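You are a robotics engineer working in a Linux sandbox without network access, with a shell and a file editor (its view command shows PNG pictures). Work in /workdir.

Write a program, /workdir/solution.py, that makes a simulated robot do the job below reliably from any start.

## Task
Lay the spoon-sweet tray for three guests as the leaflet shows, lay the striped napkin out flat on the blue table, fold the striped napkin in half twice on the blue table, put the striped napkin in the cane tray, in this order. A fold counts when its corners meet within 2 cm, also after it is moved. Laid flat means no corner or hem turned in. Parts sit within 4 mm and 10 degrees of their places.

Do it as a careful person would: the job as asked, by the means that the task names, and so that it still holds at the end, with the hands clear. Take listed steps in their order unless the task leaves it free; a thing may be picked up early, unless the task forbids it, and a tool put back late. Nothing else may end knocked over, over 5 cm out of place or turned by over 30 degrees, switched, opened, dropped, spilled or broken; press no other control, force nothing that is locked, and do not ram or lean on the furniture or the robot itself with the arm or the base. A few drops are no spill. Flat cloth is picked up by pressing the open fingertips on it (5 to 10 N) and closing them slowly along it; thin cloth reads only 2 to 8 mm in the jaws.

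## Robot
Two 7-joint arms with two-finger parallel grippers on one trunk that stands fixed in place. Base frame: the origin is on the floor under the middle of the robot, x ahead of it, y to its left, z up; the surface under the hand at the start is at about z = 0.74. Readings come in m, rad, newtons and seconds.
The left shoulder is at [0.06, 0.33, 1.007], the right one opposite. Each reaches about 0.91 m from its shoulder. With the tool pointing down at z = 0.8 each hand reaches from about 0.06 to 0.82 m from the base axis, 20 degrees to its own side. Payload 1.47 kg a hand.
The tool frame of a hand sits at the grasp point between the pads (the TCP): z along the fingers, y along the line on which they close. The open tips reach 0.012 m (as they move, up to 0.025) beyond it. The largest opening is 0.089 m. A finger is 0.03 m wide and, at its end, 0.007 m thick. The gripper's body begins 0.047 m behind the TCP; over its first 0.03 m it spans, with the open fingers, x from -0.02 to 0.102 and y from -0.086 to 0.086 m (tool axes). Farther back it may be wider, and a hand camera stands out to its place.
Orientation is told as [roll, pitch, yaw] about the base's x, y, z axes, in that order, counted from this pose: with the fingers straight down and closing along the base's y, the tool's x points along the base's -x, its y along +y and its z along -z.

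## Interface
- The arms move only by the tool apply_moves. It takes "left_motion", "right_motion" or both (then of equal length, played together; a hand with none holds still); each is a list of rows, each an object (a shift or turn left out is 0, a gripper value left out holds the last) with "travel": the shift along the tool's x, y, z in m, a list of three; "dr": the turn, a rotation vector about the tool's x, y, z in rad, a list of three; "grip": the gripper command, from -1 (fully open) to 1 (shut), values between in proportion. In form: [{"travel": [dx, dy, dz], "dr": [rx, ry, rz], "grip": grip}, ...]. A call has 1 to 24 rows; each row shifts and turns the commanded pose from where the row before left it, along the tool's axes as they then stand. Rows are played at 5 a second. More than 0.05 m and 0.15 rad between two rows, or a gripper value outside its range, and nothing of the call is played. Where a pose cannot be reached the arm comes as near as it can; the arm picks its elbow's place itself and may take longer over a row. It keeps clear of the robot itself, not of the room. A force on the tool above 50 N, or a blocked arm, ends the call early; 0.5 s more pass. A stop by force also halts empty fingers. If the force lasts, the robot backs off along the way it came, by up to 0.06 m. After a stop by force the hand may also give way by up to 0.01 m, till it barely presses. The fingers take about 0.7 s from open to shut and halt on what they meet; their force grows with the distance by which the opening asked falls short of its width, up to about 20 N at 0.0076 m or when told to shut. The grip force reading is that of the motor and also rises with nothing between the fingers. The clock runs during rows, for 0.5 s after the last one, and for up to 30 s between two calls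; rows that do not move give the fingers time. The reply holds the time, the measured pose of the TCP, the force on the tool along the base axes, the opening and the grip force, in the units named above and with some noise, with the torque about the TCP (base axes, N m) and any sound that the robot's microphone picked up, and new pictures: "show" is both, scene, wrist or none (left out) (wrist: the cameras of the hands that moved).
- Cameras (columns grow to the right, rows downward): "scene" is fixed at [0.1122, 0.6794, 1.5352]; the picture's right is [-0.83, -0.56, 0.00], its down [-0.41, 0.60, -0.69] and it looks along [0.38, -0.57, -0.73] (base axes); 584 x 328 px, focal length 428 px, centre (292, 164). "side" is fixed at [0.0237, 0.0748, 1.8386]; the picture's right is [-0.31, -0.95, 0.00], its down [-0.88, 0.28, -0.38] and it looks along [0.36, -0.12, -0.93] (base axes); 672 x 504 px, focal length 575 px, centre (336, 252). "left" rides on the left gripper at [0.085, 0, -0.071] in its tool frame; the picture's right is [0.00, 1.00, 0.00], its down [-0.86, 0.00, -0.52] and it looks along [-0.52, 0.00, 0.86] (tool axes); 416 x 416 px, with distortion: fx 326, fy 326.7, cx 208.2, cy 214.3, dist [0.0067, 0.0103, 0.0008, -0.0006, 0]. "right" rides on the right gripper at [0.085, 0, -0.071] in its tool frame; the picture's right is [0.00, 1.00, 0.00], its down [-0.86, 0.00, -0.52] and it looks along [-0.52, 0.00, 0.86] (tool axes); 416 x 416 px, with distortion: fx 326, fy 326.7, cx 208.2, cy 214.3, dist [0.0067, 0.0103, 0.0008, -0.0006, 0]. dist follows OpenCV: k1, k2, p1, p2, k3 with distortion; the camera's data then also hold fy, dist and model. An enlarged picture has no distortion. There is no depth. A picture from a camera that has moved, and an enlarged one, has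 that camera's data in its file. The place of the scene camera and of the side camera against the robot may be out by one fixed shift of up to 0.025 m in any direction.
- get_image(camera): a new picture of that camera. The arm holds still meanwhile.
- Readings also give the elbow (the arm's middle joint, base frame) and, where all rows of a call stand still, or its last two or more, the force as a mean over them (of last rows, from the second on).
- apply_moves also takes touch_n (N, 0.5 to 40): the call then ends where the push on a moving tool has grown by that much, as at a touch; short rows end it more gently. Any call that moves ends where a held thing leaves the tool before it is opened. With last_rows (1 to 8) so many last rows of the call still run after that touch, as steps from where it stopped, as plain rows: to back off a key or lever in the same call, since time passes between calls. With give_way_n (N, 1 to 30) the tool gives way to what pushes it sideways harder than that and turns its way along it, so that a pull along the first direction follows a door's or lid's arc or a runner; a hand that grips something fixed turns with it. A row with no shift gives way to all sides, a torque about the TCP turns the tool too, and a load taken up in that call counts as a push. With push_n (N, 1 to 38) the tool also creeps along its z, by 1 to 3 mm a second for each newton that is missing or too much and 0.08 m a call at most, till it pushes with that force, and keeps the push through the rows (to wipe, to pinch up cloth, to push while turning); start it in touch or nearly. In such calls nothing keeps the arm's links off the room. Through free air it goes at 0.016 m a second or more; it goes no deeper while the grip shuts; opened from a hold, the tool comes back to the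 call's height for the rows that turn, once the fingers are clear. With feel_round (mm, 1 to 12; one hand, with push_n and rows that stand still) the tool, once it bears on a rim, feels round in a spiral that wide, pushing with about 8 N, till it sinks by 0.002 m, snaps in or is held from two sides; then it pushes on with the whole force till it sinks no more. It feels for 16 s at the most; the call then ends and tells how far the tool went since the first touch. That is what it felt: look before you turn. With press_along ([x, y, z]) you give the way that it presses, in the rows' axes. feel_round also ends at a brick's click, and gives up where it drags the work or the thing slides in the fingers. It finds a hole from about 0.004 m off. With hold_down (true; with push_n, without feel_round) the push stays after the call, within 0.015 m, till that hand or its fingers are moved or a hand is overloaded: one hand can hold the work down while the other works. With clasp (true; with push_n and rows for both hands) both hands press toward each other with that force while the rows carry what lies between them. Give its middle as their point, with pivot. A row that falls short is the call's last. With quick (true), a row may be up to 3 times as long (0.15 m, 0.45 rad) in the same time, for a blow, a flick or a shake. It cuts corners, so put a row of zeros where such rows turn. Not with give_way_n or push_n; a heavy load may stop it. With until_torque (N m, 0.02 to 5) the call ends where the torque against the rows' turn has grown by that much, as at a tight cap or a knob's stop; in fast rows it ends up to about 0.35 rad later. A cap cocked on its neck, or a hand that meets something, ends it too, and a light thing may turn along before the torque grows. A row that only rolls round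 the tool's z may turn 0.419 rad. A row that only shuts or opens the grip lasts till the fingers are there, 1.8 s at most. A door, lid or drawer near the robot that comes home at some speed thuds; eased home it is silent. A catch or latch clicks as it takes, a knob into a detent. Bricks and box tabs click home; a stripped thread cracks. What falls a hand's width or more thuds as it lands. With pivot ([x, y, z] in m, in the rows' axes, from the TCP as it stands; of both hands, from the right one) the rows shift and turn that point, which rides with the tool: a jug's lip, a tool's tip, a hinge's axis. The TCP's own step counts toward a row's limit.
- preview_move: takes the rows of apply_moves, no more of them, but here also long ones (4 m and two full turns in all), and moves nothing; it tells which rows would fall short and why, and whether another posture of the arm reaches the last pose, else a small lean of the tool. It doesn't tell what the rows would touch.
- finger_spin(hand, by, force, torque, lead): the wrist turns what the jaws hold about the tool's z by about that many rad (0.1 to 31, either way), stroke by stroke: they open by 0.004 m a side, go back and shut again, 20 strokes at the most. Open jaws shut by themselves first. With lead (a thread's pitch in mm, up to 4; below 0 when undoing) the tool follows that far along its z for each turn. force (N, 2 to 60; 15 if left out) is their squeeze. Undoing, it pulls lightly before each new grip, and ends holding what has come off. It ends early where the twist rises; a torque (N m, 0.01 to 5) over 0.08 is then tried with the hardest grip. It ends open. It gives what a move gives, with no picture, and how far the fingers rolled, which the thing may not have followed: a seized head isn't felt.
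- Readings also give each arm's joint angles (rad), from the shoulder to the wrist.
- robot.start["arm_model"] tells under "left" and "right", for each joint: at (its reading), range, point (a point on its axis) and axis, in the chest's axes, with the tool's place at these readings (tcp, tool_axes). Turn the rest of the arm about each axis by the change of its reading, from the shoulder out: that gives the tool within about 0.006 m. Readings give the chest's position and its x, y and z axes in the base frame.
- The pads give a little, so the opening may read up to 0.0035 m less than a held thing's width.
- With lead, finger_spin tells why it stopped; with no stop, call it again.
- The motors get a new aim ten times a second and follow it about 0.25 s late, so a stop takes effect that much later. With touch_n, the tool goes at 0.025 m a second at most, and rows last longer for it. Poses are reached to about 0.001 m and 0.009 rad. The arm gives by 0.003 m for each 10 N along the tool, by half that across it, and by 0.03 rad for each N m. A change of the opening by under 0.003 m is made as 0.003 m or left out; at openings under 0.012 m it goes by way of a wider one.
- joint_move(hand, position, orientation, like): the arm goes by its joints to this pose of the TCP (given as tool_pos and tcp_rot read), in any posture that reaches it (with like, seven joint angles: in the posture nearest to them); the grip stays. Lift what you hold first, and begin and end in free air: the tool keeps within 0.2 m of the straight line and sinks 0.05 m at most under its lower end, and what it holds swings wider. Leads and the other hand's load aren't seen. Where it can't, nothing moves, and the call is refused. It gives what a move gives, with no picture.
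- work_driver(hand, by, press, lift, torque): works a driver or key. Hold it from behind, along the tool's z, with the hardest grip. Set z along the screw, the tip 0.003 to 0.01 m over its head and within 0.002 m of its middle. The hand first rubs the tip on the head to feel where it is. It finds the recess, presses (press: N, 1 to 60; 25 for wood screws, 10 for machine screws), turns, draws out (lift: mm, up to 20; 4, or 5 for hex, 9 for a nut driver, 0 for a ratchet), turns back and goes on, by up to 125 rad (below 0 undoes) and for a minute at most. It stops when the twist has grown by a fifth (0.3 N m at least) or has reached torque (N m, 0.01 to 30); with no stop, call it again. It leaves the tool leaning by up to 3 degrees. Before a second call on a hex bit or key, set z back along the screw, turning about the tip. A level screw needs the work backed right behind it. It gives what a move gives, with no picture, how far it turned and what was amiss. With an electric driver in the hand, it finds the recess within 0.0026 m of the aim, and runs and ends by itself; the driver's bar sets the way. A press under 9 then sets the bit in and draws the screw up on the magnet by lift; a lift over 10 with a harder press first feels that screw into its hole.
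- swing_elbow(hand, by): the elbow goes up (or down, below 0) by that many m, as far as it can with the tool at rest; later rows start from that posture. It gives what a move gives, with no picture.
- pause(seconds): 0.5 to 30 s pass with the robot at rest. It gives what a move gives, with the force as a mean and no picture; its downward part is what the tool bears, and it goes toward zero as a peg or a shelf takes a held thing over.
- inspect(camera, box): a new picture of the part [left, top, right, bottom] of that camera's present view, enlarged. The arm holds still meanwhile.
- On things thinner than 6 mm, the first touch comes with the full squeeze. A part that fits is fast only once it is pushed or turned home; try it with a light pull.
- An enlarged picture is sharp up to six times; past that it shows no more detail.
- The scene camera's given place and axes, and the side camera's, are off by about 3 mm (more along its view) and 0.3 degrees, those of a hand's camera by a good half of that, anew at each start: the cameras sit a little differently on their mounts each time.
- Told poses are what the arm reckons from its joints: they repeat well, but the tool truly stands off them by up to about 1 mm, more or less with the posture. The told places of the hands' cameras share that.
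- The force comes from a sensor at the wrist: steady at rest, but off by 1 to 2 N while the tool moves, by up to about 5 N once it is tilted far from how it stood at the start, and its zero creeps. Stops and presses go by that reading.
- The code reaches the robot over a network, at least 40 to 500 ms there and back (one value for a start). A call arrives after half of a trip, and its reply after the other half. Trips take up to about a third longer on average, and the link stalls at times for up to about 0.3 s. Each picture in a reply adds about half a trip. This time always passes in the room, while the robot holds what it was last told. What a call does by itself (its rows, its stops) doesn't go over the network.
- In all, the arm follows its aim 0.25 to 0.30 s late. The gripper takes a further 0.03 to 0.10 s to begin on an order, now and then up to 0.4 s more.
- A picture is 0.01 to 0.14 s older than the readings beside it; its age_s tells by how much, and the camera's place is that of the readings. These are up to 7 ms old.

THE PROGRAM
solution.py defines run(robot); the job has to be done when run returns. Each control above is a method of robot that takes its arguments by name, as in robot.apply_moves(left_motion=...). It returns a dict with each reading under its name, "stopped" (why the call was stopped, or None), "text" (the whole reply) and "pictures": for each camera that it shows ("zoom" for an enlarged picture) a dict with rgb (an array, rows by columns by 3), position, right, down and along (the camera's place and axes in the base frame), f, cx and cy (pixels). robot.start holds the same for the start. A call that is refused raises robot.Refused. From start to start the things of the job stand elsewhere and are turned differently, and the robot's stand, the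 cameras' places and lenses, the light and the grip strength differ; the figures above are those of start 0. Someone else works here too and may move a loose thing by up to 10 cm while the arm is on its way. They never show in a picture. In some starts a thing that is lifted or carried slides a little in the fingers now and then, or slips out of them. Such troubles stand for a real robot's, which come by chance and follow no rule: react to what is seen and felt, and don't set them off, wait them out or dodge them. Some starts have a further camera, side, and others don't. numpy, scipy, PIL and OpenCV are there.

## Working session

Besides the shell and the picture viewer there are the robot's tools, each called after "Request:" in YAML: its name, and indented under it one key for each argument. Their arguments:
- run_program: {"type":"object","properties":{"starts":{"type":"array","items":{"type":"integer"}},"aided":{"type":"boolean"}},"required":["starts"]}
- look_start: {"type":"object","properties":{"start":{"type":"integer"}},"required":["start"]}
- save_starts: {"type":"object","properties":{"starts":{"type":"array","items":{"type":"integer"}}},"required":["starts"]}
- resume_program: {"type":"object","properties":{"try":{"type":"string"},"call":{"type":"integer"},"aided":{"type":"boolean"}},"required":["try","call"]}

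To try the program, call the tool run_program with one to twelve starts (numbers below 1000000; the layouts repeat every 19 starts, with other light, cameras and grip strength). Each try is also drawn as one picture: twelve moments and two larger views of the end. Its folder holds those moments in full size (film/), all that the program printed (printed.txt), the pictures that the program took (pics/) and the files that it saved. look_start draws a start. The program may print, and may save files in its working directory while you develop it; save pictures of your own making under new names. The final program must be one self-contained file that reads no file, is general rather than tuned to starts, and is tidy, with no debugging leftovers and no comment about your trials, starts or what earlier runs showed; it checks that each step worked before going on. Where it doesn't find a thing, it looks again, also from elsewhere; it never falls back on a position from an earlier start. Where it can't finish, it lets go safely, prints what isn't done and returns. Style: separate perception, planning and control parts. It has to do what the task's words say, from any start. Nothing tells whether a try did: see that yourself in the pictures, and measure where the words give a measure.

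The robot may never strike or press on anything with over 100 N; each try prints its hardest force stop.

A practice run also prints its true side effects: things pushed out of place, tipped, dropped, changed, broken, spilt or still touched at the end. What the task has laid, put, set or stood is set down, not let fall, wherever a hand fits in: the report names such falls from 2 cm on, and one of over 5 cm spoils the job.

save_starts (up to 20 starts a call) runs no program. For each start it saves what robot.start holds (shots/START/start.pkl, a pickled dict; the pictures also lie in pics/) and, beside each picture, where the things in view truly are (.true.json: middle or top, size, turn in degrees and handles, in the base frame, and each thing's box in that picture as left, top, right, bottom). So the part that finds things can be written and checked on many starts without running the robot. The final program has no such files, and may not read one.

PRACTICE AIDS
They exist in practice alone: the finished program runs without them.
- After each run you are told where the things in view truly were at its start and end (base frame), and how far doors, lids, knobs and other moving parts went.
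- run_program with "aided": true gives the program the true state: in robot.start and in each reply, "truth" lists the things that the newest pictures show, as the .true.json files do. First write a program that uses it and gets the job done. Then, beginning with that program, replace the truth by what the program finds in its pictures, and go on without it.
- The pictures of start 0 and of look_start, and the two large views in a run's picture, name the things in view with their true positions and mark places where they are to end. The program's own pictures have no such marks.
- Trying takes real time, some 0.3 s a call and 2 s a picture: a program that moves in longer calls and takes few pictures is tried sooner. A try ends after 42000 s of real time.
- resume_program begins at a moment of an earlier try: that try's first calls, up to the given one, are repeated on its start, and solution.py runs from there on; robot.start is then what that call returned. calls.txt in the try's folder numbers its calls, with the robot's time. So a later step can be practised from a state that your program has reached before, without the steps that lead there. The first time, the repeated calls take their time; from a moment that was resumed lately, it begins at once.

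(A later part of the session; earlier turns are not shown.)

```bash
cd /workdir/dev; sed -n 291,541p p3b_napkin.py; cat xv.py xloop.py build.py debug.py
```

```text
        swept = poses[:1] + [a.mix(b, t) for a, b in zip(poses, poses[1:]) for t in np.arange(1, 0, -0.03 / max(dist(a.p, b.p), 0.03))]
        swept.append(poses[0].moved(pinch.shift))
        opened = poses[-1].moved(pinch.shift_to_open(hand, poses[-1], WIDER_TO_SPREAD))
        margin = min(*(reach_margin(hand, pose) for pose in poses), 2 - np.abs(np.diff(twists)).max(initial=0),
                     clearance(swept, hand_points(pinch.style.opening), solids).min() - 0.002,
                     clearance([opened], hand_points(pinch.style.opening + WIDER_TO_SPREAD), solids)[0])
        options[hand].append((pinch, turn, poses, margin, np.abs(twists - np.pi).max()))
    for choice in itertools.product(*options.values()):
        chosen, turns, tracks, margins, twists = zip(*choice)
        apart = [arms_apart(dict(zip(pinches, poses))) - 0.004 for poses in zip(*tracks) if len(poses) == 2]
        margin = min([*margins, *apart])
        merit = min(margin, 0.015) - 0.001 * sum(twists)
        if best is None or merit > best[0]:
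            best = merit, Carry(dict(zip(pinches, chosen)), dict(zip(pinches, turns)), up, down, margin)
    return best[1]


def plan_tug(cloth, tip, style, hanging, site, solids):
    """One hand draws a tip of the napkin across its site: low over the table, or with a length of it hanging."""
    across = turn2(np.pi / 2) @ tip.outward
    pinch, carries = Pinch(pinch_near(cloth, tip.xy, across, replace(style, cover=style.cover ** 2)), across, style), []
    first = Line(pinch.xy, bearing(tip.outward), 0.0)
    for swing, radius in itertools.product((1.1, 1.4, 0.7, 1.8, 0.0, -0.7, -1.4, -1.8, 2.4, -2.4), (0.14, 0.1)):
        last = Line(site.xy + radius * heading(first.yaw + swing), first.yaw + (1 if hanging else 0.6) * swing, 0.0, 0.006)
        down = drape(last, 1, hanging, 0.0) if hanging else [replace(last, height=0.025), last]
        up = hoist(first, down[0]) if hanging else [replace(first, height=0.025)]
        carries.append(plan_carry({"right": pinch}, first, up, down, solids))
        if hanging:
            carries[-1].margin = min(carries[-1].margin, 0.3 * (room_along(down, solids) - 0.03))
        if carries[-1].margin > 0.008:
            break
    return max(carries, key=lambda carry: carry.margin)


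def hem_pinches(cloth, hem, style):
    """Pinches that plough up the ends of a hem, the line that the hands then hold,
    the way ahead (1) or back (-1) that leads out of the napkin, and how much of it will hang."""
    way, pinches = -np.sign((cloth.centre - hem.middle) @ heading(hem.yaw)), {}
    for hand in HANDS:
        inward = -way * heading(hem.yaw + way * SIDE[hand] * style.turn)
        pinches[hand] = Pinch(pinch_near(cloth, hem.end(hand), inward, style), inward, style, inward * style.opening / 2)
    first = Line.between(*(pinches[hand].xy + pinches[hand].shift for hand in HANDS))
    return pinches, first, way, NAPKIN_SIDE - style.opening * np.cos(style.turn) - style.inset - 0.005


def plan_spreading(cloth, left, right, style, site, table, solids):
    """Both hands take two tips, let the napkin hang from them, and draw it onto its site:
    over the table's edge if they hold its far side."""
    (pinches, first, way, hanging), carries = hem_pinches(cloth, Line.between(left.xy, right.xy), style), []
    last = Line(site.outward((way * (hanging - NAPKIN_SIDE / 2), 0)), first.yaw + wrap(site.yaw - first.yaw), first.span, 0.004)
    landings = [over_edge(table, last, hanging, aside) for aside in (0.0, -0.2, 0.2) if way > 0]
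    landings += [drape(replace(last, middle=last.middle + aside * heading(last.yaw + np.pi / 2)), way, hanging, run)
                 for run, aside in ((0.04, 0.0), (0.02, 0.0), (0.0, 0.0), (0.0, 0.025))]
    for down in landings:
        widest = [replace(line, span=NAPKIN_SIDE + 0.006) for line in down]
        carries.append(plan_carry(pinches, first, hoist(first, down[0]), widest, solids))
        if down[0].tilt:
            carries[-1].margin = min(carries[-1].margin, room_to_land(widest, solids))
        if carries[-1].margin > (0.002 if down[0].tilt else 0.008):
            break
    return max(carries, key=lambda carry: carry.margin)


@dataclass
class Stroke:
    """The poses through which one hand goes while its fingertips press on the napkin."""
    hand: str
    poses: list
    margin: float


def plan_wipe(flaw, solids):
    """As the jaws open, one finger keeps pressing on its spot and the other skims outward over a flaw."""
    anchor, wipes = lifted(flaw.xy - max(0.073, 2 * flaw.depth + 0.025) * flaw.outward, 0.001), []
    for hand, side in itertools.product(HANDS[::-1], (1, -1)):
        poses = []
        for opening in WIPE_OPENINGS:
            lean = flaw.outward * np.arcsin(0.0016 / (opening + 0.007))
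            pose = Pose([0, 0, 0], bearing(side * flaw.outward) - np.pi / 2, lean)
            poses.append(pose.at(anchor - pose.R @ (0.0, -side * (opening / 2 + 0.007), tip_length(opening))))
        margin = min(*(room_alone(hand, pose.moved(up=up)) for pose in poses[::len(poses) - 1] for up in (0.0, 0.05)),
                     *(clearance([pose], hand_points(opening), solids)[0] for pose, opening in zip(poses, WIPE_OPENINGS)))
        wipes.append(Stroke(hand, poses, margin))
    return max(wipes, key=lambda wipe: min(wipe.margin, 0.01))


def plan_sliding(stops, table, solids):
    """Open jaws press on the napkin's middle and take it through stops, each a place and the turn up to there."""
    strokes = []
    for hand, yaw in itertools.product(HANDS[::-1], np.arange(8) * np.pi / 4):
        poses = [Pose(lifted(xy, tip_length(PRESS_OPENING)), yaw + turned) for xy, turned in stops]
        twists = np.array([arm_posture(hand, pose)[2] for pose in poses])
        fingertips = poses[-1].xy + np.vstack([side * (FINGERTIP + (0, PRESS_OPENING / 2)) for side in (-1, 1)]) @ turn2(poses[-1].yaw).T
        strokes.append(Stroke(hand, poses, min(*(room_alone(hand, pose) for pose in poses), 2 - np.abs(np.diff(twists)).max(),
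                                               clearance(poses, hand_points(PRESS_OPENING), solids).min(),
                                               0.005 - table.gap(fingertips).max())))
    return max(strokes, key=lambda stroke: min(stroke.margin, 0.02))


def turning_at(xy, turn):
    """Stops that turn the napkin on the spot."""
    return [(xy, turn * part) for part in np.linspace(0, 1, 8)]


def edge_merit(cloth, a, b):
    """How likely two tips are the ends of one of the napkin's hems."""
    length, ahead = dist(a.xy, b.xy), turn2(np.pi / 2) @ unit(b.xy - a.xy)
    across = (cloth.outline - a.xy) @ ahead
    beyond = min(across.max(), -across.min())
    if length < 0.12:
        return -np.inf
    return (sum(tip.likeness + 0.5 * min(tip.turn, 1.4) for tip in (a, b)) - 25 * beyond
            - (20 if cloth.share > 0.8 else 6) * max(NAPKIN_SIDE - 0.005 - length, 0) - 30 * max(length - NAPKIN_SIDE - 0.012, 0))


def is_among(tip, spots):
    return any(dist(tip.xy, spot) < 0.07 for spot in spots)


def choose_tug(cloth, shunned, first):
    """The tip to draw out with one hand: at first the one nearest to the robot, later a true corner at none of the shunned spots."""
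    return max(cloth.tips(), key=lambda tip: min(tip.turn, 1.0) + 2 * tip.likeness * (not first) - is_among(tip, shunned)
               - (8 if first else 3) * dist(tip.xy, (0.2, 0.0)))


def choose_spreading(cloth, shunned, stuck, style, site, table, solids):
    """The carry by the likeliest hem that both hands reach, rather one that ends at none of the shunned spots,
    least of all at two if the work is stuck; and the turn of the napkin that would bring a much better hem to the front."""
    def merit(pair):
        old = [is_among(tip, shunned) for tip in pair]
        return edge_merit(cloth, *pair) - 0.3 * sum(old) - 3 * (stuck and all(old))

    pairs = sorted((pair for pair in itertools.permutations(cloth.tips(), 2) if merit(pair) > -0.5), key=merit, reverse=True)
    if not pairs:
        return None, 0.0
    best = Line.between(*(tip.xy for tip in pairs[0]))
    turn = wrap(site.yaw - best.yaw - np.pi * ((cloth.centre - best.middle) @ heading(best.yaw) < 0))
    gain = 0.25 if cloth.share > 0.7 else 2.0
    for left, right in pairs:
        if abs(wrap(Line.between(left.xy, right.xy).yaw - site.yaw)) < 2.1:
            carry = plan_spreading(cloth, left, right, style, site, table, solids)
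            note('EDGE', left, right, merit((left, right)), carry.margin, 'best', merit(pairs[0]))
            if carry.margin > -0.002:
                return carry, turn * (merit(pairs[0]) > merit((left, right)) + gain)
    return None, turn * (merit(pairs[0]) > gain - 0.5)


def plan_flip(cloth, flaw, site, solids):
    """Both hands let the napkin hang by a hem far from a flaw, lay its lower part down on its face,
    and the rest back over that."""
    corners, carries = cloth.corners(), []
    hems = [Line.between(corners[k], corners[k - step]) for k in range(4) for step in (1, 3)]
    for hem, shift in itertools.product(hems, patch((0.0, -0.04, 0.04), (0.02, -0.01))):
        if dist(hem.middle, flaw.xy) > 0.22 and abs(wrap(hem.yaw - site.yaw)) < 2.2:
            pinches, first, way, hanging = hem_pinches(cloth, replace(hem, span=hem.span - 0.008), PLAIN)
            middle, upper = Line(site.outward(shift), first.yaw + wrap(site.yaw - first.yaw), first.span), hanging - 0.17
            turning = middle.moved(-way * 0.115, upper + 0.004)
            down = touching_down(turning.moved(-way * upper, 0), -way, hanging, 0.04) + [
                turning, middle.moved(-way * 0.03, 0.03), middle.moved(0, 0.018), middle.moved(0, 0.008)]
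            carries.append(plan_carry(pinches, first, hoist(first, down[0]), down, solids))
            if carries[-1].margin > 0.006:
                break
    return max(carries, key=lambda carry: carry.margin, default=None)


def middle_line(cloth):
    """The line to fold the napkin along that faces the robot best, and the length of the halves."""
    corners = cloth.frame()
    middles = (corners + np.roll(corners, -1, 0)) / 2
    lines = [(Line.between(middles[k], middles[k - 2]), dist(middles[k - 1], middles[k - 3]) / 2) for k in range(4)]
    return min(lines, key=lambda option: abs(wrap(option[0].yaw - 0.2)))


def plan_fold(cloth, site, table, solids):
    """Both hands pinch up the ends of a middle line, let the halves hang together,
    and draw them onto the table: over its edge where there is room for that."""
    (line, length), best = middle_line(cloth), None
    first, hanging = replace(line, span=line.span - 2 * FOLD_STYLE.inset), length - FOLD_STYLE.opening / 2
    pinches = {hand: Pinch(first.end(hand), heading(first.yaw), FOLD_STYLE) for hand in HANDS}
    options = itertools.product((True, False), (0.0, 0.25, 0.5), patch(np.arange(-0.09, 0.07, 0.03), np.arange(-0.06, 0.1, 0.03)))
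    for by_edge, yaw, shift in sorted(options, key=lambda option: (not option[0], 2 * option[1] + 10 * np.linalg.norm(option[2]))):
        middle = Line(folding_place(site) + shift, first.yaw + wrap(yaw - first.yaw), first.span - 0.003)
        half = Thing(Kind("napkin", (length / 2, line.span / 2), 0.0, 0.0), middle.middle, middle.yaw)
        last = middle.moved(hanging - length / 2, 0.008, -LEAN)
        down = over_edge(table, last, hanging) if by_edge else drape(last, 1, hanging, 0.02)
        raised = replace(first, height=hanging + 0.055)
        up = [raised, *hoist(raised, replace(down[0], height=raised.height))[1::2]]
        margin = min(-table.gap(half.corners()).max() - 0.01, room_to_land(up[1:] + down, solids) - 0.015,
                     *(solid.gap(half.corners()).min() - 0.01 for solid in solids))
        if best and margin <= best.margin:
            continue
        carry = plan_carry(pinches, first, up, down, solids)
        carry.margin = min(carry.margin, margin)
        if best is None or carry.margin > best.margin:
            best = carry
        if best.margin > 0.003:
            break
    return best


def scoop_pose(point, yaw, lean, opening=0.0):
    """The pose with the jaws one over the other, the lower fingertip at a point, and the fingers leaning the way of `yaw`."""
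    pose = Pose([0, 0, 0], yaw + np.pi / 2, lean * heading(yaw))
    return pose.at(point - pose.R @ (0.0, opening / 2, tip_length(opening)))


def plan_scoop(handle):
    """Poses that take the lower fingertip down outside of a handle that juts out, in under it, and up with it."""
    under = handle.overhang - 0.012
    return [scoop_pose(handle.point(inward, height), handle.inward, SCOOP_LEAN, SCOOP_OPENING) for inward, height in
            ((-0.022, 0.07), (-0.022, -0.045), (under, -0.045), (under, -0.002), (under + 0.002, 0.007), (handle.bite, SCOOP_HEIGHT))]


def plan_turnover(handle, length):
    """Poses that turn one end of a length of cloth over onto the other, without pulling on the half that stays."""
    free = length / 2 - handle.bite - 0.0015
    return [scoop_pose(handle.point(handle.bite + on * free, SCOOP_HEIGHT + up * free), handle.inward, lean) for on, up, lean in
            ((0.3, 0.45, 0.6), (0.65, 0.75, 0.3), (1.0, 0.93, 0.0), (1.45, 0.55, -0.25), (1.85, 0.2, -0.55), (2.0, 0.07, -0.7))]


def plan_hoisting(handle):
    """Poses that lift the napkin by its corner without drawing it over the table's edge."""
    return [scoop_pose(handle.point(handle.bite + HANGING_DIAGONAL * (1 - np.cos(angle)),
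                                    SCOOP_HEIGHT + HANGING_DIAGONAL * (np.sin(angle) + 0.1 * angle ** 2)),
                       handle.inward, SCOOP_LEAN * (1 - angle / 2)) for angle in np.linspace(0.3, 1.5, 5)]


def plan_stowing(basket, solids, length=HANGING_DIAGONAL):
    """The napkin, hanging by its open corner, is laid on a corner of the cane tray's rim and drawn in along the diagonal."""
    strokes = []
    for yaw in basket.yaw + (np.arange(4) + 0.5) * np.pi / 2:
        ahead = np.append(heading(yaw), 0.0)
        rim, middle = lifted(basket.xy, basket.kind.height) + 0.126 * ahead, lifted(basket.xy, 0.0)
        poses = [scoop_pose(rim + 0.012 * ahead + (length + up) * UP, yaw, 0.2) for up in (0.025, -0.012)]
        poses += [scoop_pose(rim + (length - 0.012) * (np.cos(angle) * UP - np.sin(angle) * ahead), yaw, 0.2 + 0.4 * angle)
                  for angle in (0.4, 0.8, 1.2)]
        poses += [scoop_pose(middle - (length - HALF_DIAGONAL - short) * ahead + height * UP, yaw, 0.75)
                  for short, height in ((0.018, 0.04), (0.004, 0.02))]
        twists = np.array([arm_posture("right", pose)[2] for pose in poses])
        strokes.append(Stroke("right", poses, min(*(room_alone("right", pose) for pose in poses), 2 - np.abs(np.diff(twists)).max(),
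                                                  clearance(poses, hand_points(0.0), solids).min())))
    return max(strokes, key=lambda stroke: min(stroke.margin, 0.03) - 0.003 * abs(wrap(stroke.poses[0].yaw - np.pi / 2 - SCOOP_YAW)))


def plan_fetching(stripes, basket, site, solids):
    """One hand lifts the napkin out of the cane tray by any part, and draws it onto its site."""
    xy = basket.outward(np.clip(basket.inward(stripes.xy), -0.04, 0.04))
    first = Line(xy, bearing(site.xy - xy), 0.0)
    down = drape(Line(site.xy + 0.08 * heading(first.yaw), first.yaw, 0.0, 0.006), 1, 0.18, 0.0)
    pinch = Pinch(xy, heading(basket.yaw), Style(0.05, 10))
    return plan_carry({"right": pinch}, first, [replace(first, height=0.25)], down, solids)
# whole-job testbed with truth logging (works unaided too)
def truth_of(robot, name): return [t for t in robot.truth or [] if t['name'] == name and 'centre' in t]
AIDED = lambda r: bool(r.start.get('truth'))
def forks(self, tag):
    r = self.arms.robot
    if not AIDED(r): return
    r.get_image(camera='scene'); tr = truth_of(r, 'serving tray')
    if not tr: return note('FORKS', tag, 'unseen')
    T = Thing(TRAY, np.array(tr[0]['centre'][:2]), np.radians(tr[0]['yaw']))
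    note('FORKS', tag, T.xy, sorted(('x%.0f y%.1f yaw%.0f tilt%d' % (*(1000 * (T.inward(t['centre']) - RACK_AT)), wrap(t['yaw'] - tr[0]['yaw'], 180), t['tilt'])) for t in truth_of(r, 'sweet fork') if T.gap(t['centre']) < 0 and t['centre'][2] < 0.815))
def tell(F, tag, fresh=True):
    r = F.arms.robot
    if not AIDED(r): return
    if fresh: r.get_image(camera='right')
    t = [t for t in r.truth or [] if t['name'] == 'striped napkin']
    if not t: return note('SNAP', tag, r.n, 'unseen')
    C = np.array(t[0]['own_corners']); p = F.arms.pose('right'); w = F.arms.opening('right'); D = (C - p.p) @ p.R - (0, w / 2, tip_length(w))
    note('SNAP', tag, r.n, '|'.join('%4.0f %4.0f %4.0f' % tuple(-1000 * d[::-1]) for d in D) if fresh else '', 'E%.0f' % (1000 * max(dist(u, v) for u in C for v in C)), 'w%.1f' % (1000 * w))
_wuf, _view, _lay, _stowed = NapkinFolder.work_upper_finger, NapkinFolder.view, NapkinFolder.lay_in_basket, lies_stowed
def _w(self, opening, rows):
    _wuf(self, opening, rows)
    if not opening: tell(self, 'shut%d' % len(self.spines))
def _timed_view(self):
    if _time.time() - _T0 > LIMIT + 600 * bool(self.spines): raise Trouble('time')
    return _view(self)
_F = []
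def lies_stowed(stripes, basket):
    ok = _stowed(stripes, basket); tell(_F[0], 'laid %s' % ok, False); return ok
NapkinFolder.work_upper_finger, NapkinFolder.view = _w, _timed_view
_tidy, _straight = NapkinFolder.tidy_away, TrayLayer.straighten_forks
def _tidy2(self):
    _F.append(self); r = self.arms.robot; note('TRAY DONE', r.n, 'edge', near_edge(self.scene.table, -0.2)); r.tag = 'cloth'
    try: _tidy(self); note('NAPKIN DONE', _time.time() - _T0)
    except Trouble as t: note('TROUBLE', t); raise
def _straight2(self):
    _straight(self); forks(self, 'end')
NapkinFolder.tidy_away, TrayLayer.straighten_forks = _tidy2, _straight2
LIMIT = 70 * 60
OPT.update(rounds=90, again=True)
import sys,glob,re
args=sys.argv[1:]
src=''.join(open(f).read() for f in sorted(glob.glob('/workdir/dev/p[0-9]*.py'),key=lambda f:f.replace('_','0')))
if 'final' in args:
    src=re.sub(r'(?m)^\s*note\(.*\)\n','',src)
else:
    for a in args: src+='\n'+open(a).read()
    src+=open('/workdir/dev/debug.py').read()
open('/workdir/solution.py','w').write(src)
compile(src,'solution.py','exec')

# ---- debug wrapper (not in the final program)
import pickle as _pk, time as _time, builtins as _bi, traceback as _tb
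_log = open('log.txt', 'w'); _T0 = _time.time()
def note(*a):
    if a and a[0] == 'HANG':
        if OPT.get('watch'):
            r = a[1]; A = Arms(r); A.readings = r.last; m = (A.pose('left').p + A.pose('right').p) / 2 - [0, 0, 0.14]; p = _SPY[0].start0
            d = m - p['position']; u = p['cx'] + p['f'] * (d @ p['right']) / (d @ p['along']); v = p['cy'] + p['f'] * (d @ p['down']) / (d @ p['along'])
            try: r.inspect(camera='scene', box=[int(max(u - 85, 0)), int(max(v - 85, 0)), int(min(u + 85, 584)), int(min(v + 85, 328))]); note('SNAP hang', r.n)
            except Exception as e: note(e)
        return
    if a and a[0] == 'CLOTH':
        c = a[1]; t = [t for t in _SPY[0].truth or [] if t['name'] == 'striped napkin']; C = np.array(t[0]['own_corners']) if t else None
        return note('SNAP view', a[2], 'share %.2f' % c.share, 'box', np.round(2000 * np.sort(c.box().kind.half)).astype(int), 'd', round(1000 * c.flaw().depth),
                    *(['T', t[0]['lies_open'], [round(dist(C[i], C[j]) * 1000) for i, j in ((0, 1), (1, 2), (2, 3), (3, 0), (0, 2), (1, 3))], 'z', np.round((C[:, 2] - .74) * 1000).astype(int)] if t else []))
    with np.printoptions(precision=4, suppress=True, linewidth=200):
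        _bi.print(*[round(x, 4) if isinstance(x, float) else x for x in a], file=_log); _log.flush()
Pose.__repr__ = lambda s: 'P(%.4f %.4f h%.4f y%.2f l%.2f,%.2f)' % (s.p[0], s.p[1], s.p[2]-TABLE_Z, s.yaw, *s.lean)
class Spy:
    def __init__(s, robot):
        s._r = robot; s.start = robot.start; s.Refused = robot.Refused; s.n = 0; s.last = robot.start; s.truth = robot.start.get('truth'); s.tag = ''; s.start0 = robot.start.get('pictures', {}).get('scene')
    def __getattr__(s, name):
        f = getattr(s._r, name)
        def call(**kw):
            rep = f(**kw); s.n += 1
            import sys
            fr = sys._getframe(1); chain = []
            while fr and len(chain) < 9: chain.append(fr.f_code.co_name); fr = fr.f_back
            chain = [c for c in chain if c not in ('play', 'follow', 'go', 'picture', 'run', '_run', '<module>', '_run_code', '_run_module_as_main','<listcomp>','<genexpr>')][:3]
            if 'time_s' in rep:
                s.last = rep; A = Arms(s); A.readings = rep
                hs = [h for h in HANDS if h + '_motion' in kw or kw.get('hand') == h] or (list(HANDS) if name == 'pause' else [])
                ex = [l[:30]+'..'+l[-80:] if 'reach' in l else l[:75] for l in rep['text'].split('\n') if not l.startswith(('time_s','left_','right_','chest','left joints','right joints','stops so'))]
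                ex = ['touch' if 'force on the tool changed' in e else e for e in ex]
                note('  #%d t%.0f/%.0f %s' % (s.n, rep['time_s'], _time.time()-_T0, '<'.join(chain)), *['%s %r F%s w%.4f g%.0f' % (h[0].upper(), A.pose(h), str(rep[h+'_ft_force']).replace(' ',''), rep[h+'_width'], rep[h+'_grip_force']) for h in hs], *ex)
            for k, p in rep.get('pictures', {}).items():
                s.truth = rep.get('truth')
                _pk.dump(dict(p, truth=rep.get('truth'), camera=kw.get('camera'), box=kw.get('box'), readings={a: b for a, b in s.last.items() if a.startswith(('left_', 'right_', 'time'))}, chain=chain), open('c%03d.pkl' % s.n, 'wb'))
                nap = [t for t in rep.get('truth') or [] if t['name'] == 'striped napkin']
                note('  #%d pic %s %s' % (s.n, kw.get('camera'), '<'.join(chain)), *([str(nap[0]['own_corners']).replace(' ',''), nap[0]['lies_open']] if nap and s.tag == 'cloth' else []))
            return rep
        return call
_refresh = Scene.refresh
def _spy_refresh(self, view, thing, held=(), **kw):
    masked = view.without([o for o in (*self.upright(), *held) if o is not thing]); before = (thing.xy, thing.yaw)
    r = _refresh(self, view, thing, held, **kw)
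    n = _SPY[0].n; _pk.dump(dict(n=n, kind=thing.kind.name, before=before, after=(thing.xy, thing.yaw), lift=thing.lift, clear=np.packbits(masked.clear), eye=view.eye, axes=view.axes, ok=r), open('f%03d_%s.pk' % (n, thing.kind.name[-4:]), 'wb'))
    return r
Scene.refresh = _spy_refresh
_align = Scene.align_tray
def _spy_align(self, view, landmark, *held):
    masked = view.without([*self.upright(), *held]); b = self.tray.xy; r = _align(self, view, landmark, *held); n = _SPY[0].n
    _pk.dump(dict(n=n, kind=landmark.kind.name, radius=landmark.kind.radius, before=(landmark.xy, landmark.yaw), after=(landmark.xy + self.tray.xy - b, landmark.yaw), lift=0, clear=np.packbits(masked.clear), eye=view.eye, axes=view.axes, ok=r), open('f%03d_align.pk' % n, 'wb'))
    return r
Scene.align_tray = _spy_align
_SPY = []
_run = run
def run(robot):
    try:
        _SPY.append(Spy(robot)); return _run(_SPY[0])
    except Exception:
        note(_tb.format_exc()); raise

Tip.__repr__ = lambda s: 'Tip(%.3f %.3f t%.1f l%.2f)' % (*s.xy, s.turn, s.likeness)
Line.__repr__ = lambda s: 'Line(%.3f %.3f y%.2f s%.3f h%.3f)' % (*s.middle, s.yaw, s.span, s.height)
def ticket():
    import os
    for i in range(100):
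        try: os.close(os.open('/workdir/dev/tickets/%d' % i, os.O_CREAT | os.O_EXCL)); return i
        except FileExistsError: pass
def save(name, *things):
    _pk.dump(things, open(name, 'wb'))
```

```bash
cd /workdir/dev; sed -n 108,135p p6_napkin.py; cat t97.py; cat lib.py | head -80; cat ed.py; cat s.py
```

```text
            if cloth.found:
                scene.napkin = cloth.centre
            else:
                bench.survey()
            if cloth.whole:
                note('CLOTH', cloth, self.arms.robot.n)
                return cloth
        raise Trouble("the napkin is not to be seen in full")

    def touch_down(self, hand):
        """Lowers the fingertips until they touch close over the table."""
        for _ in range(3):
            self.arms.go(hand, self.arms.pose(hand).at_height(0.015), speed=0.02, touch_n=2)
            if self.arms.pose(hand).height < TIP_LENGTH + 0.007:
                return
        if self.arms.pose(hand).height > TIP_LENGTH + 0.013 and self.arms.opening(hand) > 0.03:
            self.rise([hand for hand in HANDS if self.arms.pose(hand).height < 0.1])
            self.bench.survey()
            raise Setback("the fingers met something")

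    def work_jaws(self, shifts, opening, push, rows):
        """Opens or shuts jaws that press on the table, while the hands shift over it."""
        arms = self.arms
        for hand in shifts:
            self.touch_down(hand)
        ramps = {hand: np.linspace(grip_command(arms.opening(hand)), grip_command(opening), rows + 1)[1:] for hand in shifts}
        steps = {hand: [*(shift @ arms.pose(hand).R[:2, :2] / rows).tolist(), 0.0] for hand, shift in shifts.items()}
        arms.play({hand: [STILL] * int(push / 5 + 1) + [{"grip": float(grip), "travel": steps[hand]} for grip in ramp]
from lib import *
from t5 import scene_of
import re,pickle
out=[]
for d in sorted(sum((glob.glob('/workdir/runs/'+a) for a in ('066*','067*','072*','054*')),[])):
    S=None
    for l in open(d+'/log.txt'):
        if l.startswith('SNAP view') and float(l.split()[4])>0.94:
            n=int(l.split()[2])
            if S is None: S=scene_of(d); S.loose=[]; S.seated=[]; S.forks_in_block=[]; S.basket=None
            v=load(f'{d}/c{n:03d}.pkl'); t=[t for t in v.truth if t['name']=='striped napkin'][0]; C=np.array(t['own_corners'])
            c=Cloth([v],Grid.around(t['centre'][:2],0.26,0.001),S)
            if not c.has_size(0,0.004) or c.flaw().depth>0.0095: continue
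            seen=v.eye+(C-v.eye)*((0.741-v.eye[2])/(C[:,2]-v.eye[2]))[:,None]; F=c.frame(); K=c.corners()
            shift=np.median([min(K,key=lambda q:dist(q,s[:2]))-s[:2] for s in seen],0)
            for k in range(4):
                i=np.argmin([dist(C[k,:2],q) for q in F]); way=bearing(unit(F[i]-F[i-1])+unit(F[i]-F[i-3]))
                sup=lambda a:(c.outline@heading(a)).max()
                b=[(sup(way+a)+sup(way-a)-2*np.cos(a)*sup(way))/np.sin(a) for a in (0.4,0.55)]
                out.append((d[-12:],n,c.lies_folded(0),1000*c.grid.read(c.inside,seen[k,:2]+shift),1000*(C[k,2]-.74),-1000*c.grid.read(c.inside,F[i]),*(1000*np.array(b)),1000*dist(F[i],C[k,:2]+shift)))
pickle.dump(out,open('corn.pk','wb'))
A=np.array([o[2:] for o in out],float); print(len(A),A[:,0].sum())
good=(A[:,1]<3)&(A[:,2]<6); print('good d',np.percentile(A[good,3],[50,90,97,99]),'b.4',np.percentile(A[good,4],[50,90,97,99]),'b.55',np.percentile(A[good,5],[50,90,97,99]))
for o in sorted(out,key=lambda o:-o[6]):
    if o[3]>3.5 or o[2] and o[6]>9: print(o[0],o[1],'ok' if o[2] else '--','in%.0f z%.0f d%.0f b%.0f %.0f g%.0f'%o[3:])
import glob,pickle,sys,os
_src=''.join(open(f).read() for f in sorted(glob.glob('/workdir/dev/p[0-9]*.py'),key=lambda f:f.replace('_','0')))
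def note(*a): print(*a)
exec(compile(_src,'src','exec'))
np.set_printoptions(precision=4,suppress=True,linewidth=200)
def load(f,mount=np.zeros(6)):
    p=pickle.load(open(f,'rb')); h=p['camera']
    class R: start=p['readings']
    A=Arms(R); v=View(p,h,A.pose(h),A.opening(h),mount); v.file=f; v.truth=p['truth']; return v
def views(d,mount=np.zeros(6)): return [load(f,mount) for f in sorted(glob.glob(f'/workdir/runs/{d}/c*.pkl'))]
def known(V,name):
    o={}
    for v in V:
        for t in v.truth or []:
            if t['name']==name and 'centre' in t: o[tuple(t['centre'])]=t
    return list(o.values())
def montage(T,cols,out='/workdir/v/a.png'):
    T=list(T)
    while len(T)%cols: T.append(T[0]*0)
    cv2.imwrite(out,np.vstack([np.hstack(T[i:i+cols]) for i in range(0,len(T),cols)])[...,::-1])
def plane(v,o,a,b,ha,hb,res,step=0.01,grid=0.3):
    S,T=np.meshgrid(np.arange(-ha,ha,res),np.arange(hb,-hb,-res))
    uv=v.project(np.array(o)+S[...,None]*np.array(a)+T[...,None]*np.array(b)).astype(np.float32)
    im=cv2.remap(v.picture['rgb'],uv,None,cv2.INTER_CUBIC); ov=im.copy()
    for k in range(-40,41):
        u=int(round((k*step+ha)/res)); w=int(round((hb-k*step)/res)); col=(255,0,0) if k==0 else (255,255,0) if k%5==0 else (255,255,255)
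        cv2.line(ov,(u,0),(u,5000),col,1); cv2.line(ov,(0,w),(5000,w),col,1)
    return cv2.addWeighted(im,1-grid,ov,grid,0)
def overlay(v,things,scale=1.0,label=''):
    im=v.picture['rgb'].copy(); im[v.clear==0]=(im[v.clear==0]*0.6+(0,0,60)).astype(np.uint8); im=cv2.resize(im,None,fx=scale,fy=scale,interpolation=cv2.INTER_CUBIC if scale>=1 else cv2.INTER_AREA)
    for t in things:
        (pts,nrm,h,rays),n=sight_edges(v,t,0.002); r=misfit(v,(pts,nrm,h,rays),t)
        for e in t.kind.edges:
            P=t.outward(e.points); N=e.normals@turn2(t.yaw).T; H=t.lift+e.height
            for u in v.project(lifted(P,H)): cv2.circle(im,tuple(((u+0.5)*scale).astype(int).tolist()),1,(255,0,0),-1)
        for u,a in zip(v.project(lifted(t.outward(pts),h+t.lift)),r): cv2.circle(im,tuple(((u+0.5)*scale).astype(int).tolist()),1,(0,255,0) if abs(a)<1.5 else (255,255,0),-1)
    cv2.putText(im,v.file.split('/')[-1][:-4]+' '+label,(4,14),0,0.45,(255,255,0),1)
    return im
def refreshes(d,pat='*'):
    out=[]
    for f in sorted(glob.glob(f'/workdir/runs/{d}/f[0-9]*_{pat}.pk')):
        r=pickle.load(open(f,'rb')); v=load(f'/workdir/runs/{d}/c{r["n"]:03d}.pkl'); v.eye,v.axes=r['eye'],r['axes']
        m=copy.copy(v); m.clear=np.unpackbits(r['clear'])[:416*416].reshape(416,416); r['v'],r['m']=v,m; r['chain']=v.picture['chain']; out.append(r)
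    return out
KINDS={k.name:k for k in (TRAY,JAR,GLASS,DISH,BLOCK,BASKET)}
def sub(f,a,b,n=1):
    f='/workdir/dev/'+f; s=open(f).read(); assert s.count(a)>=1,(f,a); open(f,'w').write(s.replace(a,b) if n==0 else s.replace(a,b,n))
def cut(f,a,b,new):
    f='/workdir/dev/'+f; s=open(f).read(); i=s.index(a); j=s.index(b,i) if b else len(s); open(f,'w').write(s[:i]+new+s[j:])
P1,P2,P2B,P3,P3B,P4,P5,P6,P9=['/workdir/dev/'+f for f in 'p1_geometry.py p2_perception.py p2b_napkin.py p3_planning.py p3b_napkin.py p4_control.py p5_tray.py p6_napkin.py p9_run.py'.split()]
def rep(f,a,b):
    s=open(f).read(); assert s.count(a)==1,(f,a,s.count(a)); open(f,'w').write(s.replace(a,b))
def between(f,a,b,new):
    s=open(f).read(); i=s.index(a); j=s.index(b,i) if b else len(s); open(f,'w').write(s[:i]+new+s[j:])
# compact story of each run: s.py 'NNN*' [all]
import sys,glob,re
for d in sorted(glob.glob('/workdir/runs/'+sys.argv[1])):
    out=[]; n=t=0; folded=False
    for l in open(d+'/log.txt'):
        l=l.rstrip(); m=re.match(r'  #(\d+) (?:t\d+/(\d+))?',l)
        if m:
            n=int(m[1]); t=int(m[2] or t); continue
        w=l.split()
        if l.startswith('SNAP view'):
            m=re.search(r'share (\S+) box \[(.*?)\] d (-?\d+)(?: T \S+ \[(.*?)\] z \[(.*?)\])?',l); D=sorted(map(int,m[4].split(','))) if m[4] else None
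            if folded: out.append('[%s:%s d%s %s]'%(w[2],'x'.join(m[2].split()),m[3],'' if not D else 'E%d'%D[-1] if D[-1]<100 else 'e%d,%d'%(D[0],D[1])))
            else: out.append(m[1][1:] if float(m[1])<0.94 else '%s(d%s)'%(m[1].lstrip('0'),m[3]))
        elif w[0] in('TUG','SPAN','WIPE','FLIP'): out.append({'TUG':'t','SPAN':'S','WIPE':'w','FLIP':'FLIP'}[w[0]]); folded=False
        elif w[0]=='TURN': out.append('>' if float(w[-1])>-0.005 else '>NO')
        elif w[0]=='FOLD': out.append('\n   FOLD#%d@%dm'%(n,t/60)); folded=True
        elif w[0]=='SCOOP': out.append('sc'+w[1])
        elif w[0]=='STOW': out.append('STOW%.0f'%(1000*float(w[-1])))
        elif l.startswith('SNAP laid'): out.append(' '.join(w[1:-1]))
        elif w[0] in('SETBACK','TROUBLE','Traceback'): out.append('<#%d %s>'%(n,l[:45] if w[0]!='SETBACK' else l[8:40]))
        elif l.startswith(('ALL DONE','NAPKIN DONE','TRAY DONE')): out.append('%s-DONE#%d@%dm'%(w[0],n,t/60)); folded=False
    print(d[-3:],'L%d'%(int(d.split('start')[1])%19),' '.join(out))
```

```bash
cd /workdir/dev; python3 s.py '072*' | cut -c1-900; cat t91.py; python3 t91.py '072*' | cut -c1-220
```

```text
311 L7 <#52 the jaws missed it> TRAY-DONE#423@18m .33 t .36 S .38 > .37 t .40 t .49 S .59 S .65 S .95(d13) S 1.02(d7) S 1.03(d5) 
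   FOLD#672@63m [690:142x283 d6 e7,12] > [700:142x280 d14 e7,10] sc2.1 [711:143x147 d4 E20] > [721:143x145 d12 E27] [734:142x146 d12 E27] sc3.1 STOW18 laid True 748 E21 ALL-DONE#748@78m <#781 TROUBLE time>
312 L8 TRAY-DONE#319@14m .34 t .46 S .81 S 1.01(d14) w 1.02(d6) 
   FOLD#402@25m [418:142x282 d5 e7,8] > [428:141x279 d39 e9,9] sc1.9 [439:145x149 d6 E41] > [449:144x145 d11 E44] [462:144x145 d11 E44] sc3.7 STOW37 laid True 476 E42 ALL-DONE#476@41m .33 S .77 S 1.02(d10) w 1.02(d4) 
   FOLD#550@57m [566:141x283 d3 e11,16] > [576:141x279 d42 e12,15] sc1.9 [587:147x147 d8 E17] > [597:142x147 d12 E22] [610:141x147 d11 E22] sc3.1 STOW37 laid True 624 E15 ALL-DONE#624@72m <#657 TROUBLE time>
316 L12 <#46 the jaws missed it> TRAY-DONE#319@14m .35 t .44 S .96(d8) S 1.03(d4) 
   FOLD#394@26m [414:140x281 d4 e5,8] > [424:140x280 d41 e4,12] sc2.4 [435:143x145 d4 E12] > [445:142x144 d11 E20] sc3.3 STOW33 laid True 459 E15 ALL-DONE#459@41m .23 t .25 t .37 S .50 S .88 S <#559 TROUBLE time>
319 L15 <#241 it does not go in> <#252 the jaws missed it> <#280 it is not where it was> <#483 it does not go in> <#535 it does not sit in it> <#557 it does not sit in it> <#573 it does not sit in it> <#914 it is not where it was> TRAY-DONE#1232@60m .33 t .35 t .34 <#1278 the jaws missed it> .33 t <#1302 TROUBLE time>
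321 L17 TRAY-DONE#317@14m .33 t .33 t .28 t .55 S .77 S 1.01(d10) w 1.01(d6) 
   FOLD#413@34m [433:140x284 d6 e7,25] > [444:140x283 d21 e6,24] sc2.5 [455:142x144 d3 E25] > [466:141x142 d13 E23] sc3.2 STOW56 laid True 480 E24 ALL-DONE#480@51m .32 S .34 S .39 t .36 <#551 the jaws missed it> <#563 TROUBLE time>
322 L18 <#117 it slipped in the fingers> TRAY-DONE#424@21m .32 t .44 S .82 S .93 S 1.00(d9) w 1.01(d4) 
   FOLD#525@39m [541:138x276 d4 e2,5] > [550:139x277 d15 e5,13] sc2.4 [561:139x142 d4 E29] > [571:141x142 d8 E32] > [580:140x141 d12 E33] [593:140x141 d11 E33] sc3.3 STOW81 laid True 607 E27 ALL-DONE#607@57m .20 t .21 t <#664 TROUBLE time>
324 L1 TRAY-DONE#323@15m .33 t .37 S .53 S .78 S 1.01(d6) S .95(d9) S 1.00(d10) w 1.03(d6) 
   FOLD#463@42m [480:142x281 d4 e6,7] > [490:141x279 d33 e5,9] > [501:141x278 d29 e5,10] sc2.4 [512:145x146 d6 E19] > [522:144x145 d13 E23] [535:144x145 d13 E23] sc3.2 STOW38 laid True 549 E21 ALL-DONE#549@59m .23 t <#582 the jaws missed it> .24 t <#605 TROUBLE time>
326 L3 <#186 it does not sit in it> TRAY-DONE#369@17m .33 t .47 S .72 S 1.02(d10) w 1.03(d10) S 1.04(d8) w 1.04(d8) FLIP .63 S 1.00(d8) S .41 S .54 S .95(d10) w 1.00(d7) w 1.00(d5) 
   FOLD#582@56m [600:140x283 d4 e11,22] > [610:140x281 d21 e11,19] sc2.5 [621:142x144 d3 E43] > [632:141x142 d12 E40] [645:141x142 d11 E40] sc3.6 STOW67 laid True 659 E37 ALL-DONE#659@74m <#692 TROUBLE time>
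328 L5 TRAY-DONE#399@17m .34 t .46 S .97(d6) S 1.02(d6) S 1.05(d4) 
   FOLD#481@32m [501:141x282 d10 e11,28] > [512:140x283 d21 e11,27] sc2.9 [522:144x145 d5 E17] > [533:144x146 d16 E18] sc3.5 STOW88 laid True 547 E21 ALL-DONE#547@48m .31 t .34 > .34 S .37 t <#608 the jaws missed it> .37 S .56 S <#655 TROUBLE time>
332 L9 TRAY-DONE#403@17m .33 t .35 S .48 S .52 > .51 S .54 S .54 t <#521 the jaws missed it> .53 > .54 <#545 the jaws missed it> .54 S .43 S .51 S .69 S .69 > .67 S <#663 TROUBLE time>
334 L11 TRAY-DONE#394@19m .37 t .45 S .82 > .71 S 1.00(d7) w .99(d6) S 1.03(d3) 
   FOLD#498@37m [515:141x281 d4 e3,9] > [526:141x280 d16 e4,17] sc2.3 [537:141x145 d2 E19] > [547:141x145 d12 E27] sc3.2 STOW81 laid True 561 E17 ALL-DONE#561@54m .28 t .30 t .42 S <#625 TROUBLE time>
337 L14 <#87 the jaws missed it> <#277 it does not go in> <#376 it slipped in the fingers> <#522 it does not sit in it> <#544 it does not sit in it> <#566 it does not sit in it> <#687 it slipped in the fingers> <#739 it is not where it was> <#792 it is not where it was> <#929 it does not go in> <#982 it is not where it was> <#1035 it is not where it was> <#1278 it is not to be seen> <#1286 the jaws missed it> <#1339 it is not where it was> <#1345 the fingers met something> <#1354 the fingers met something> <#1360 the fingers met something> <#1367 the fingers met something> <#1372 the fingers met something> <#1378 the fingers met something> <#1385 the fingers met something>
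# corners through the folds, in the cloth's own frame: a = beyond the end/open edge of fold 2, b = beyond the open side of fold 1, z
import sys,glob,re,pickle
from lib import *
from t5 import scene_of
for d in sorted(glob.glob('/workdir/runs/'+sys.argv[1])):
    on=False; rows=[]
    for l in open(d+'/log.txt'):
        w=l.split()
        if w[0]=='FOLD': on=True; ref=None; print(d[-3:])
        if w[0] in('TUG','SPAN','ALL'): on=False
        if on and w[0]=='SNAP' and w[1] in('view','laid'):
            n=int(w[2] if w[1]=='view' else w[3]); p=pickle.load(open(f'{d}/c{n:03d}.pkl','rb')); t=[t for t in p['truth'] if t['name']=='striped napkin']
            if not t: continue
            C=np.array(t[0]['own_corners']); c=np.array(t[0]['centre']); E=max(dist(u,v) for u in C for v in C)
            if E>0.1:
                k=np.argsort(-(C[:,:2]@heading(0.9))); far,near=k[:2],k[2:]
                if ref is None: order=[*far[np.argsort(C[far,2])],*near[np.argsort(-C[near,2])]]; ref=1
                A=unit((C[far].mean(0)-C[near].mean(0))[:2]); Bv=turn2(np.pi/2)@A
                R=np.c_[np.abs((C-c)[:,:2]@A)-0.135,(C-c)[:,:2]@Bv-0.0675,C[:,2]-0.74]
            else:
                m=C[order[0]]; yaw=bearing((m-c)[:2])-np.pi/4
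                R=np.c_[(C-m)[:,:2]@turn2(yaw),C[:,2]-0.74]
            print('  %4d'%n,*['%4.0f%4.0f%4.0f|'%tuple(1000*r) for r in R[order]],'E%.0f'%(1000*E) if E<0.1 else '')
311
   690    4  -6   1|   -0  -8   7|   -7  -7  10|    5  -6   9| 
   700    2  -5   1|   -1  -7   7|   -6  -6   4|    4  -5   2| 
   711    0   0   1|   -3  -1   6|  -18   0  10|   -6   1  14| E20
   721    0   0 -14|    1   3   1|  -15   4   9|   -2   5  13| E27
   734    0   0 -14|    1   3   1|  -15   4   9|   -2   5  13| E27
   748    0   0   6|   -2  -2  10|  -19   2  15|   -7   2  19| E21
312
   418    2  -6   1|    0  -5   8|   -2  -6   1|    6  -5   1| 
   428    2  -8   1|   -1  -7   9|   -9  -9 -16|   -0  -6 -16| 
   439    0   0   1|   -2   2   9|  -36  -9  20|  -15   5  19| E41
   449    0   0 -11|    0   4  -1|  -32  -6  18|  -11   7  13| E44
   462    0   0 -11|    0   4  -1|  -32  -6  18|  -11   7  13| E44
   476    0   0   8|   -5   5  14|  -41  -7  17|  -19   8  19| E42
312
   566    3  -1   4|   -9  -8  11|    5  -6  11|    3  -2   1| 
   576    2  -2   4|  -10  -8  11|    5  -7   8|    2  -4  -3| 
   587    0   0   4|   -8  -5   7|  -11  -3   6|  -16  -0   9| E17
   597    0   0  -6|   -9  -5   5|  -11  -2   3|  -17   1   8| E22
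   610    0   0  -6|   -9  -5   5|  -11  -2   3|  -17   1   8| E22
   624    0   0  12|   -5  -2  12|   -9   1  10|  -15   2  13| E15
316
   414    7  -4   1|    2  -3   1|   -1  -3   9|    1  -3   1| 
   424    6  -5   1|    2  -3   1|   -2  -3  -1|   -1  -6 -13| 
   435    0   0   1|   -5   2   1|  -12   3   2|  -11   2   6| E12
   445    0   0 -13|   -4   2 -13|  -10   3  -2|  -10   3   4| E20
   459    0   0   6|   -5   3   6|  -13   3   7|  -14   3  11| E15
321
   433    7  -8   1|   -0  -8   2|  -15 -17   2|    2   0   1| 
   444    6  -8   1|   -1  -9   2|  -17 -16  -2|   -3  -2 -15| 
   455    0   0   1|   -6  -1   2|  -23  -7   6|    1  -2   8| E25
   466    0   0  -5|   -7   1  -1|  -21  -5   4|    1  -1   5| E23
   480    0   0   6|   -6   2   7|  -22  -6  11|   -0  -2  13| E24
322
   541    4  -3   1|    1  -7   3|    2  -6   3|    2  -5   1| 
   550    4  -5   1|    2  -9   3|   -5  -4 -17|  -14  -9 -26| 
   561    0   0   1|   -2  -4   3|   -5   0   7|  -22 -11  16| E29
   571    0   0  -5|   -1  -3   1|   -5   1   7|  -22 -10  16| E32
   580    0   0  -9|   -0  -2  -1|   -3   2   5|  -20 -10  15| E33
   593    0   0  -9|   -0  -2  -1|   -3   2   5|  -20 -10  15| E33
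   607    0   0   6|   -1  -2   9|   -6   1  11|  -21 -11  20| E27
324
   480    3  -4   1|   -3  -3   2|   -1  -3   5|    5  -3   1| 
   490    1  -3   1|   -4  -2   3|   -3  -2  -4|    2  -3 -12| 
   501   -2  -3   1|   -6  -2   3|   -3  -3   0|    2  -2  -8| 
   512    0   0   1|   -6  -1   1|  -18   2   6|  -17   4  10| E19
   522    0   0 -14|   -3   1 -12|  -13   5   0|  -13   7   3| E23
   535    0   0 -14|   -3   1 -12|  -13   5   0|  -13   7   3| E23
   549    0   0   6|   -5   3   6|  -20   2  10|  -20   2  14| E21
326
   600    8 -10   2|   -2  -7   5|  -16 -14   4|    4  -3   3| 
   610    6  -8   2|   -4  -6   5|  -14 -12  -1|    3  -2  -4| 
   621    0   0   1|  -10   3   5|  -40 -15   4|   -0  -1   9| E43
   632    0   0 -11|   -6   4   2|  -32 -11  10|    3   1   5| E40
   645    0   0 -11|   -6   4   2|  -32 -11  10|    3   1   5| E40
   659    0   0   7|   -8   4  11|  -35 -13  11|   -1   0  12| E37
328
   501    3  -7   1|    4 -13  10|   -0 -22  11|  -10   2   1| 
   512    3  -8   1|    4 -13  10|   -0 -20   0|  -12  -1 -14| 
   522    0   0   1|    2  -7   8|    3 -15   8|    6  -2  10| E17
   533    0   0  -8|    4  -5   1|    4 -12   4|    6   1   2| E18
   547    0   0   6|    1  -5  10|    4 -19  14|    5  -4  11| E21
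334
   515    4  -4   1|    1  -5   2|   -0  -2   8|    3  -6   1| 
   526    5  -5   1|    2  -6   2|   -2  -2  -7|   -7  -9 -22| 
   537    0   0   1|   -2  -1   2|  -11  -0   2|  -12  -2  15| E19
   547    0   0 -15|    1   0  -7|   -7   2  -2|   -7  -1  11| E27
   561    0   0   6|    0   0   7|  -11   2   7|  -13  -3  17| E17
```

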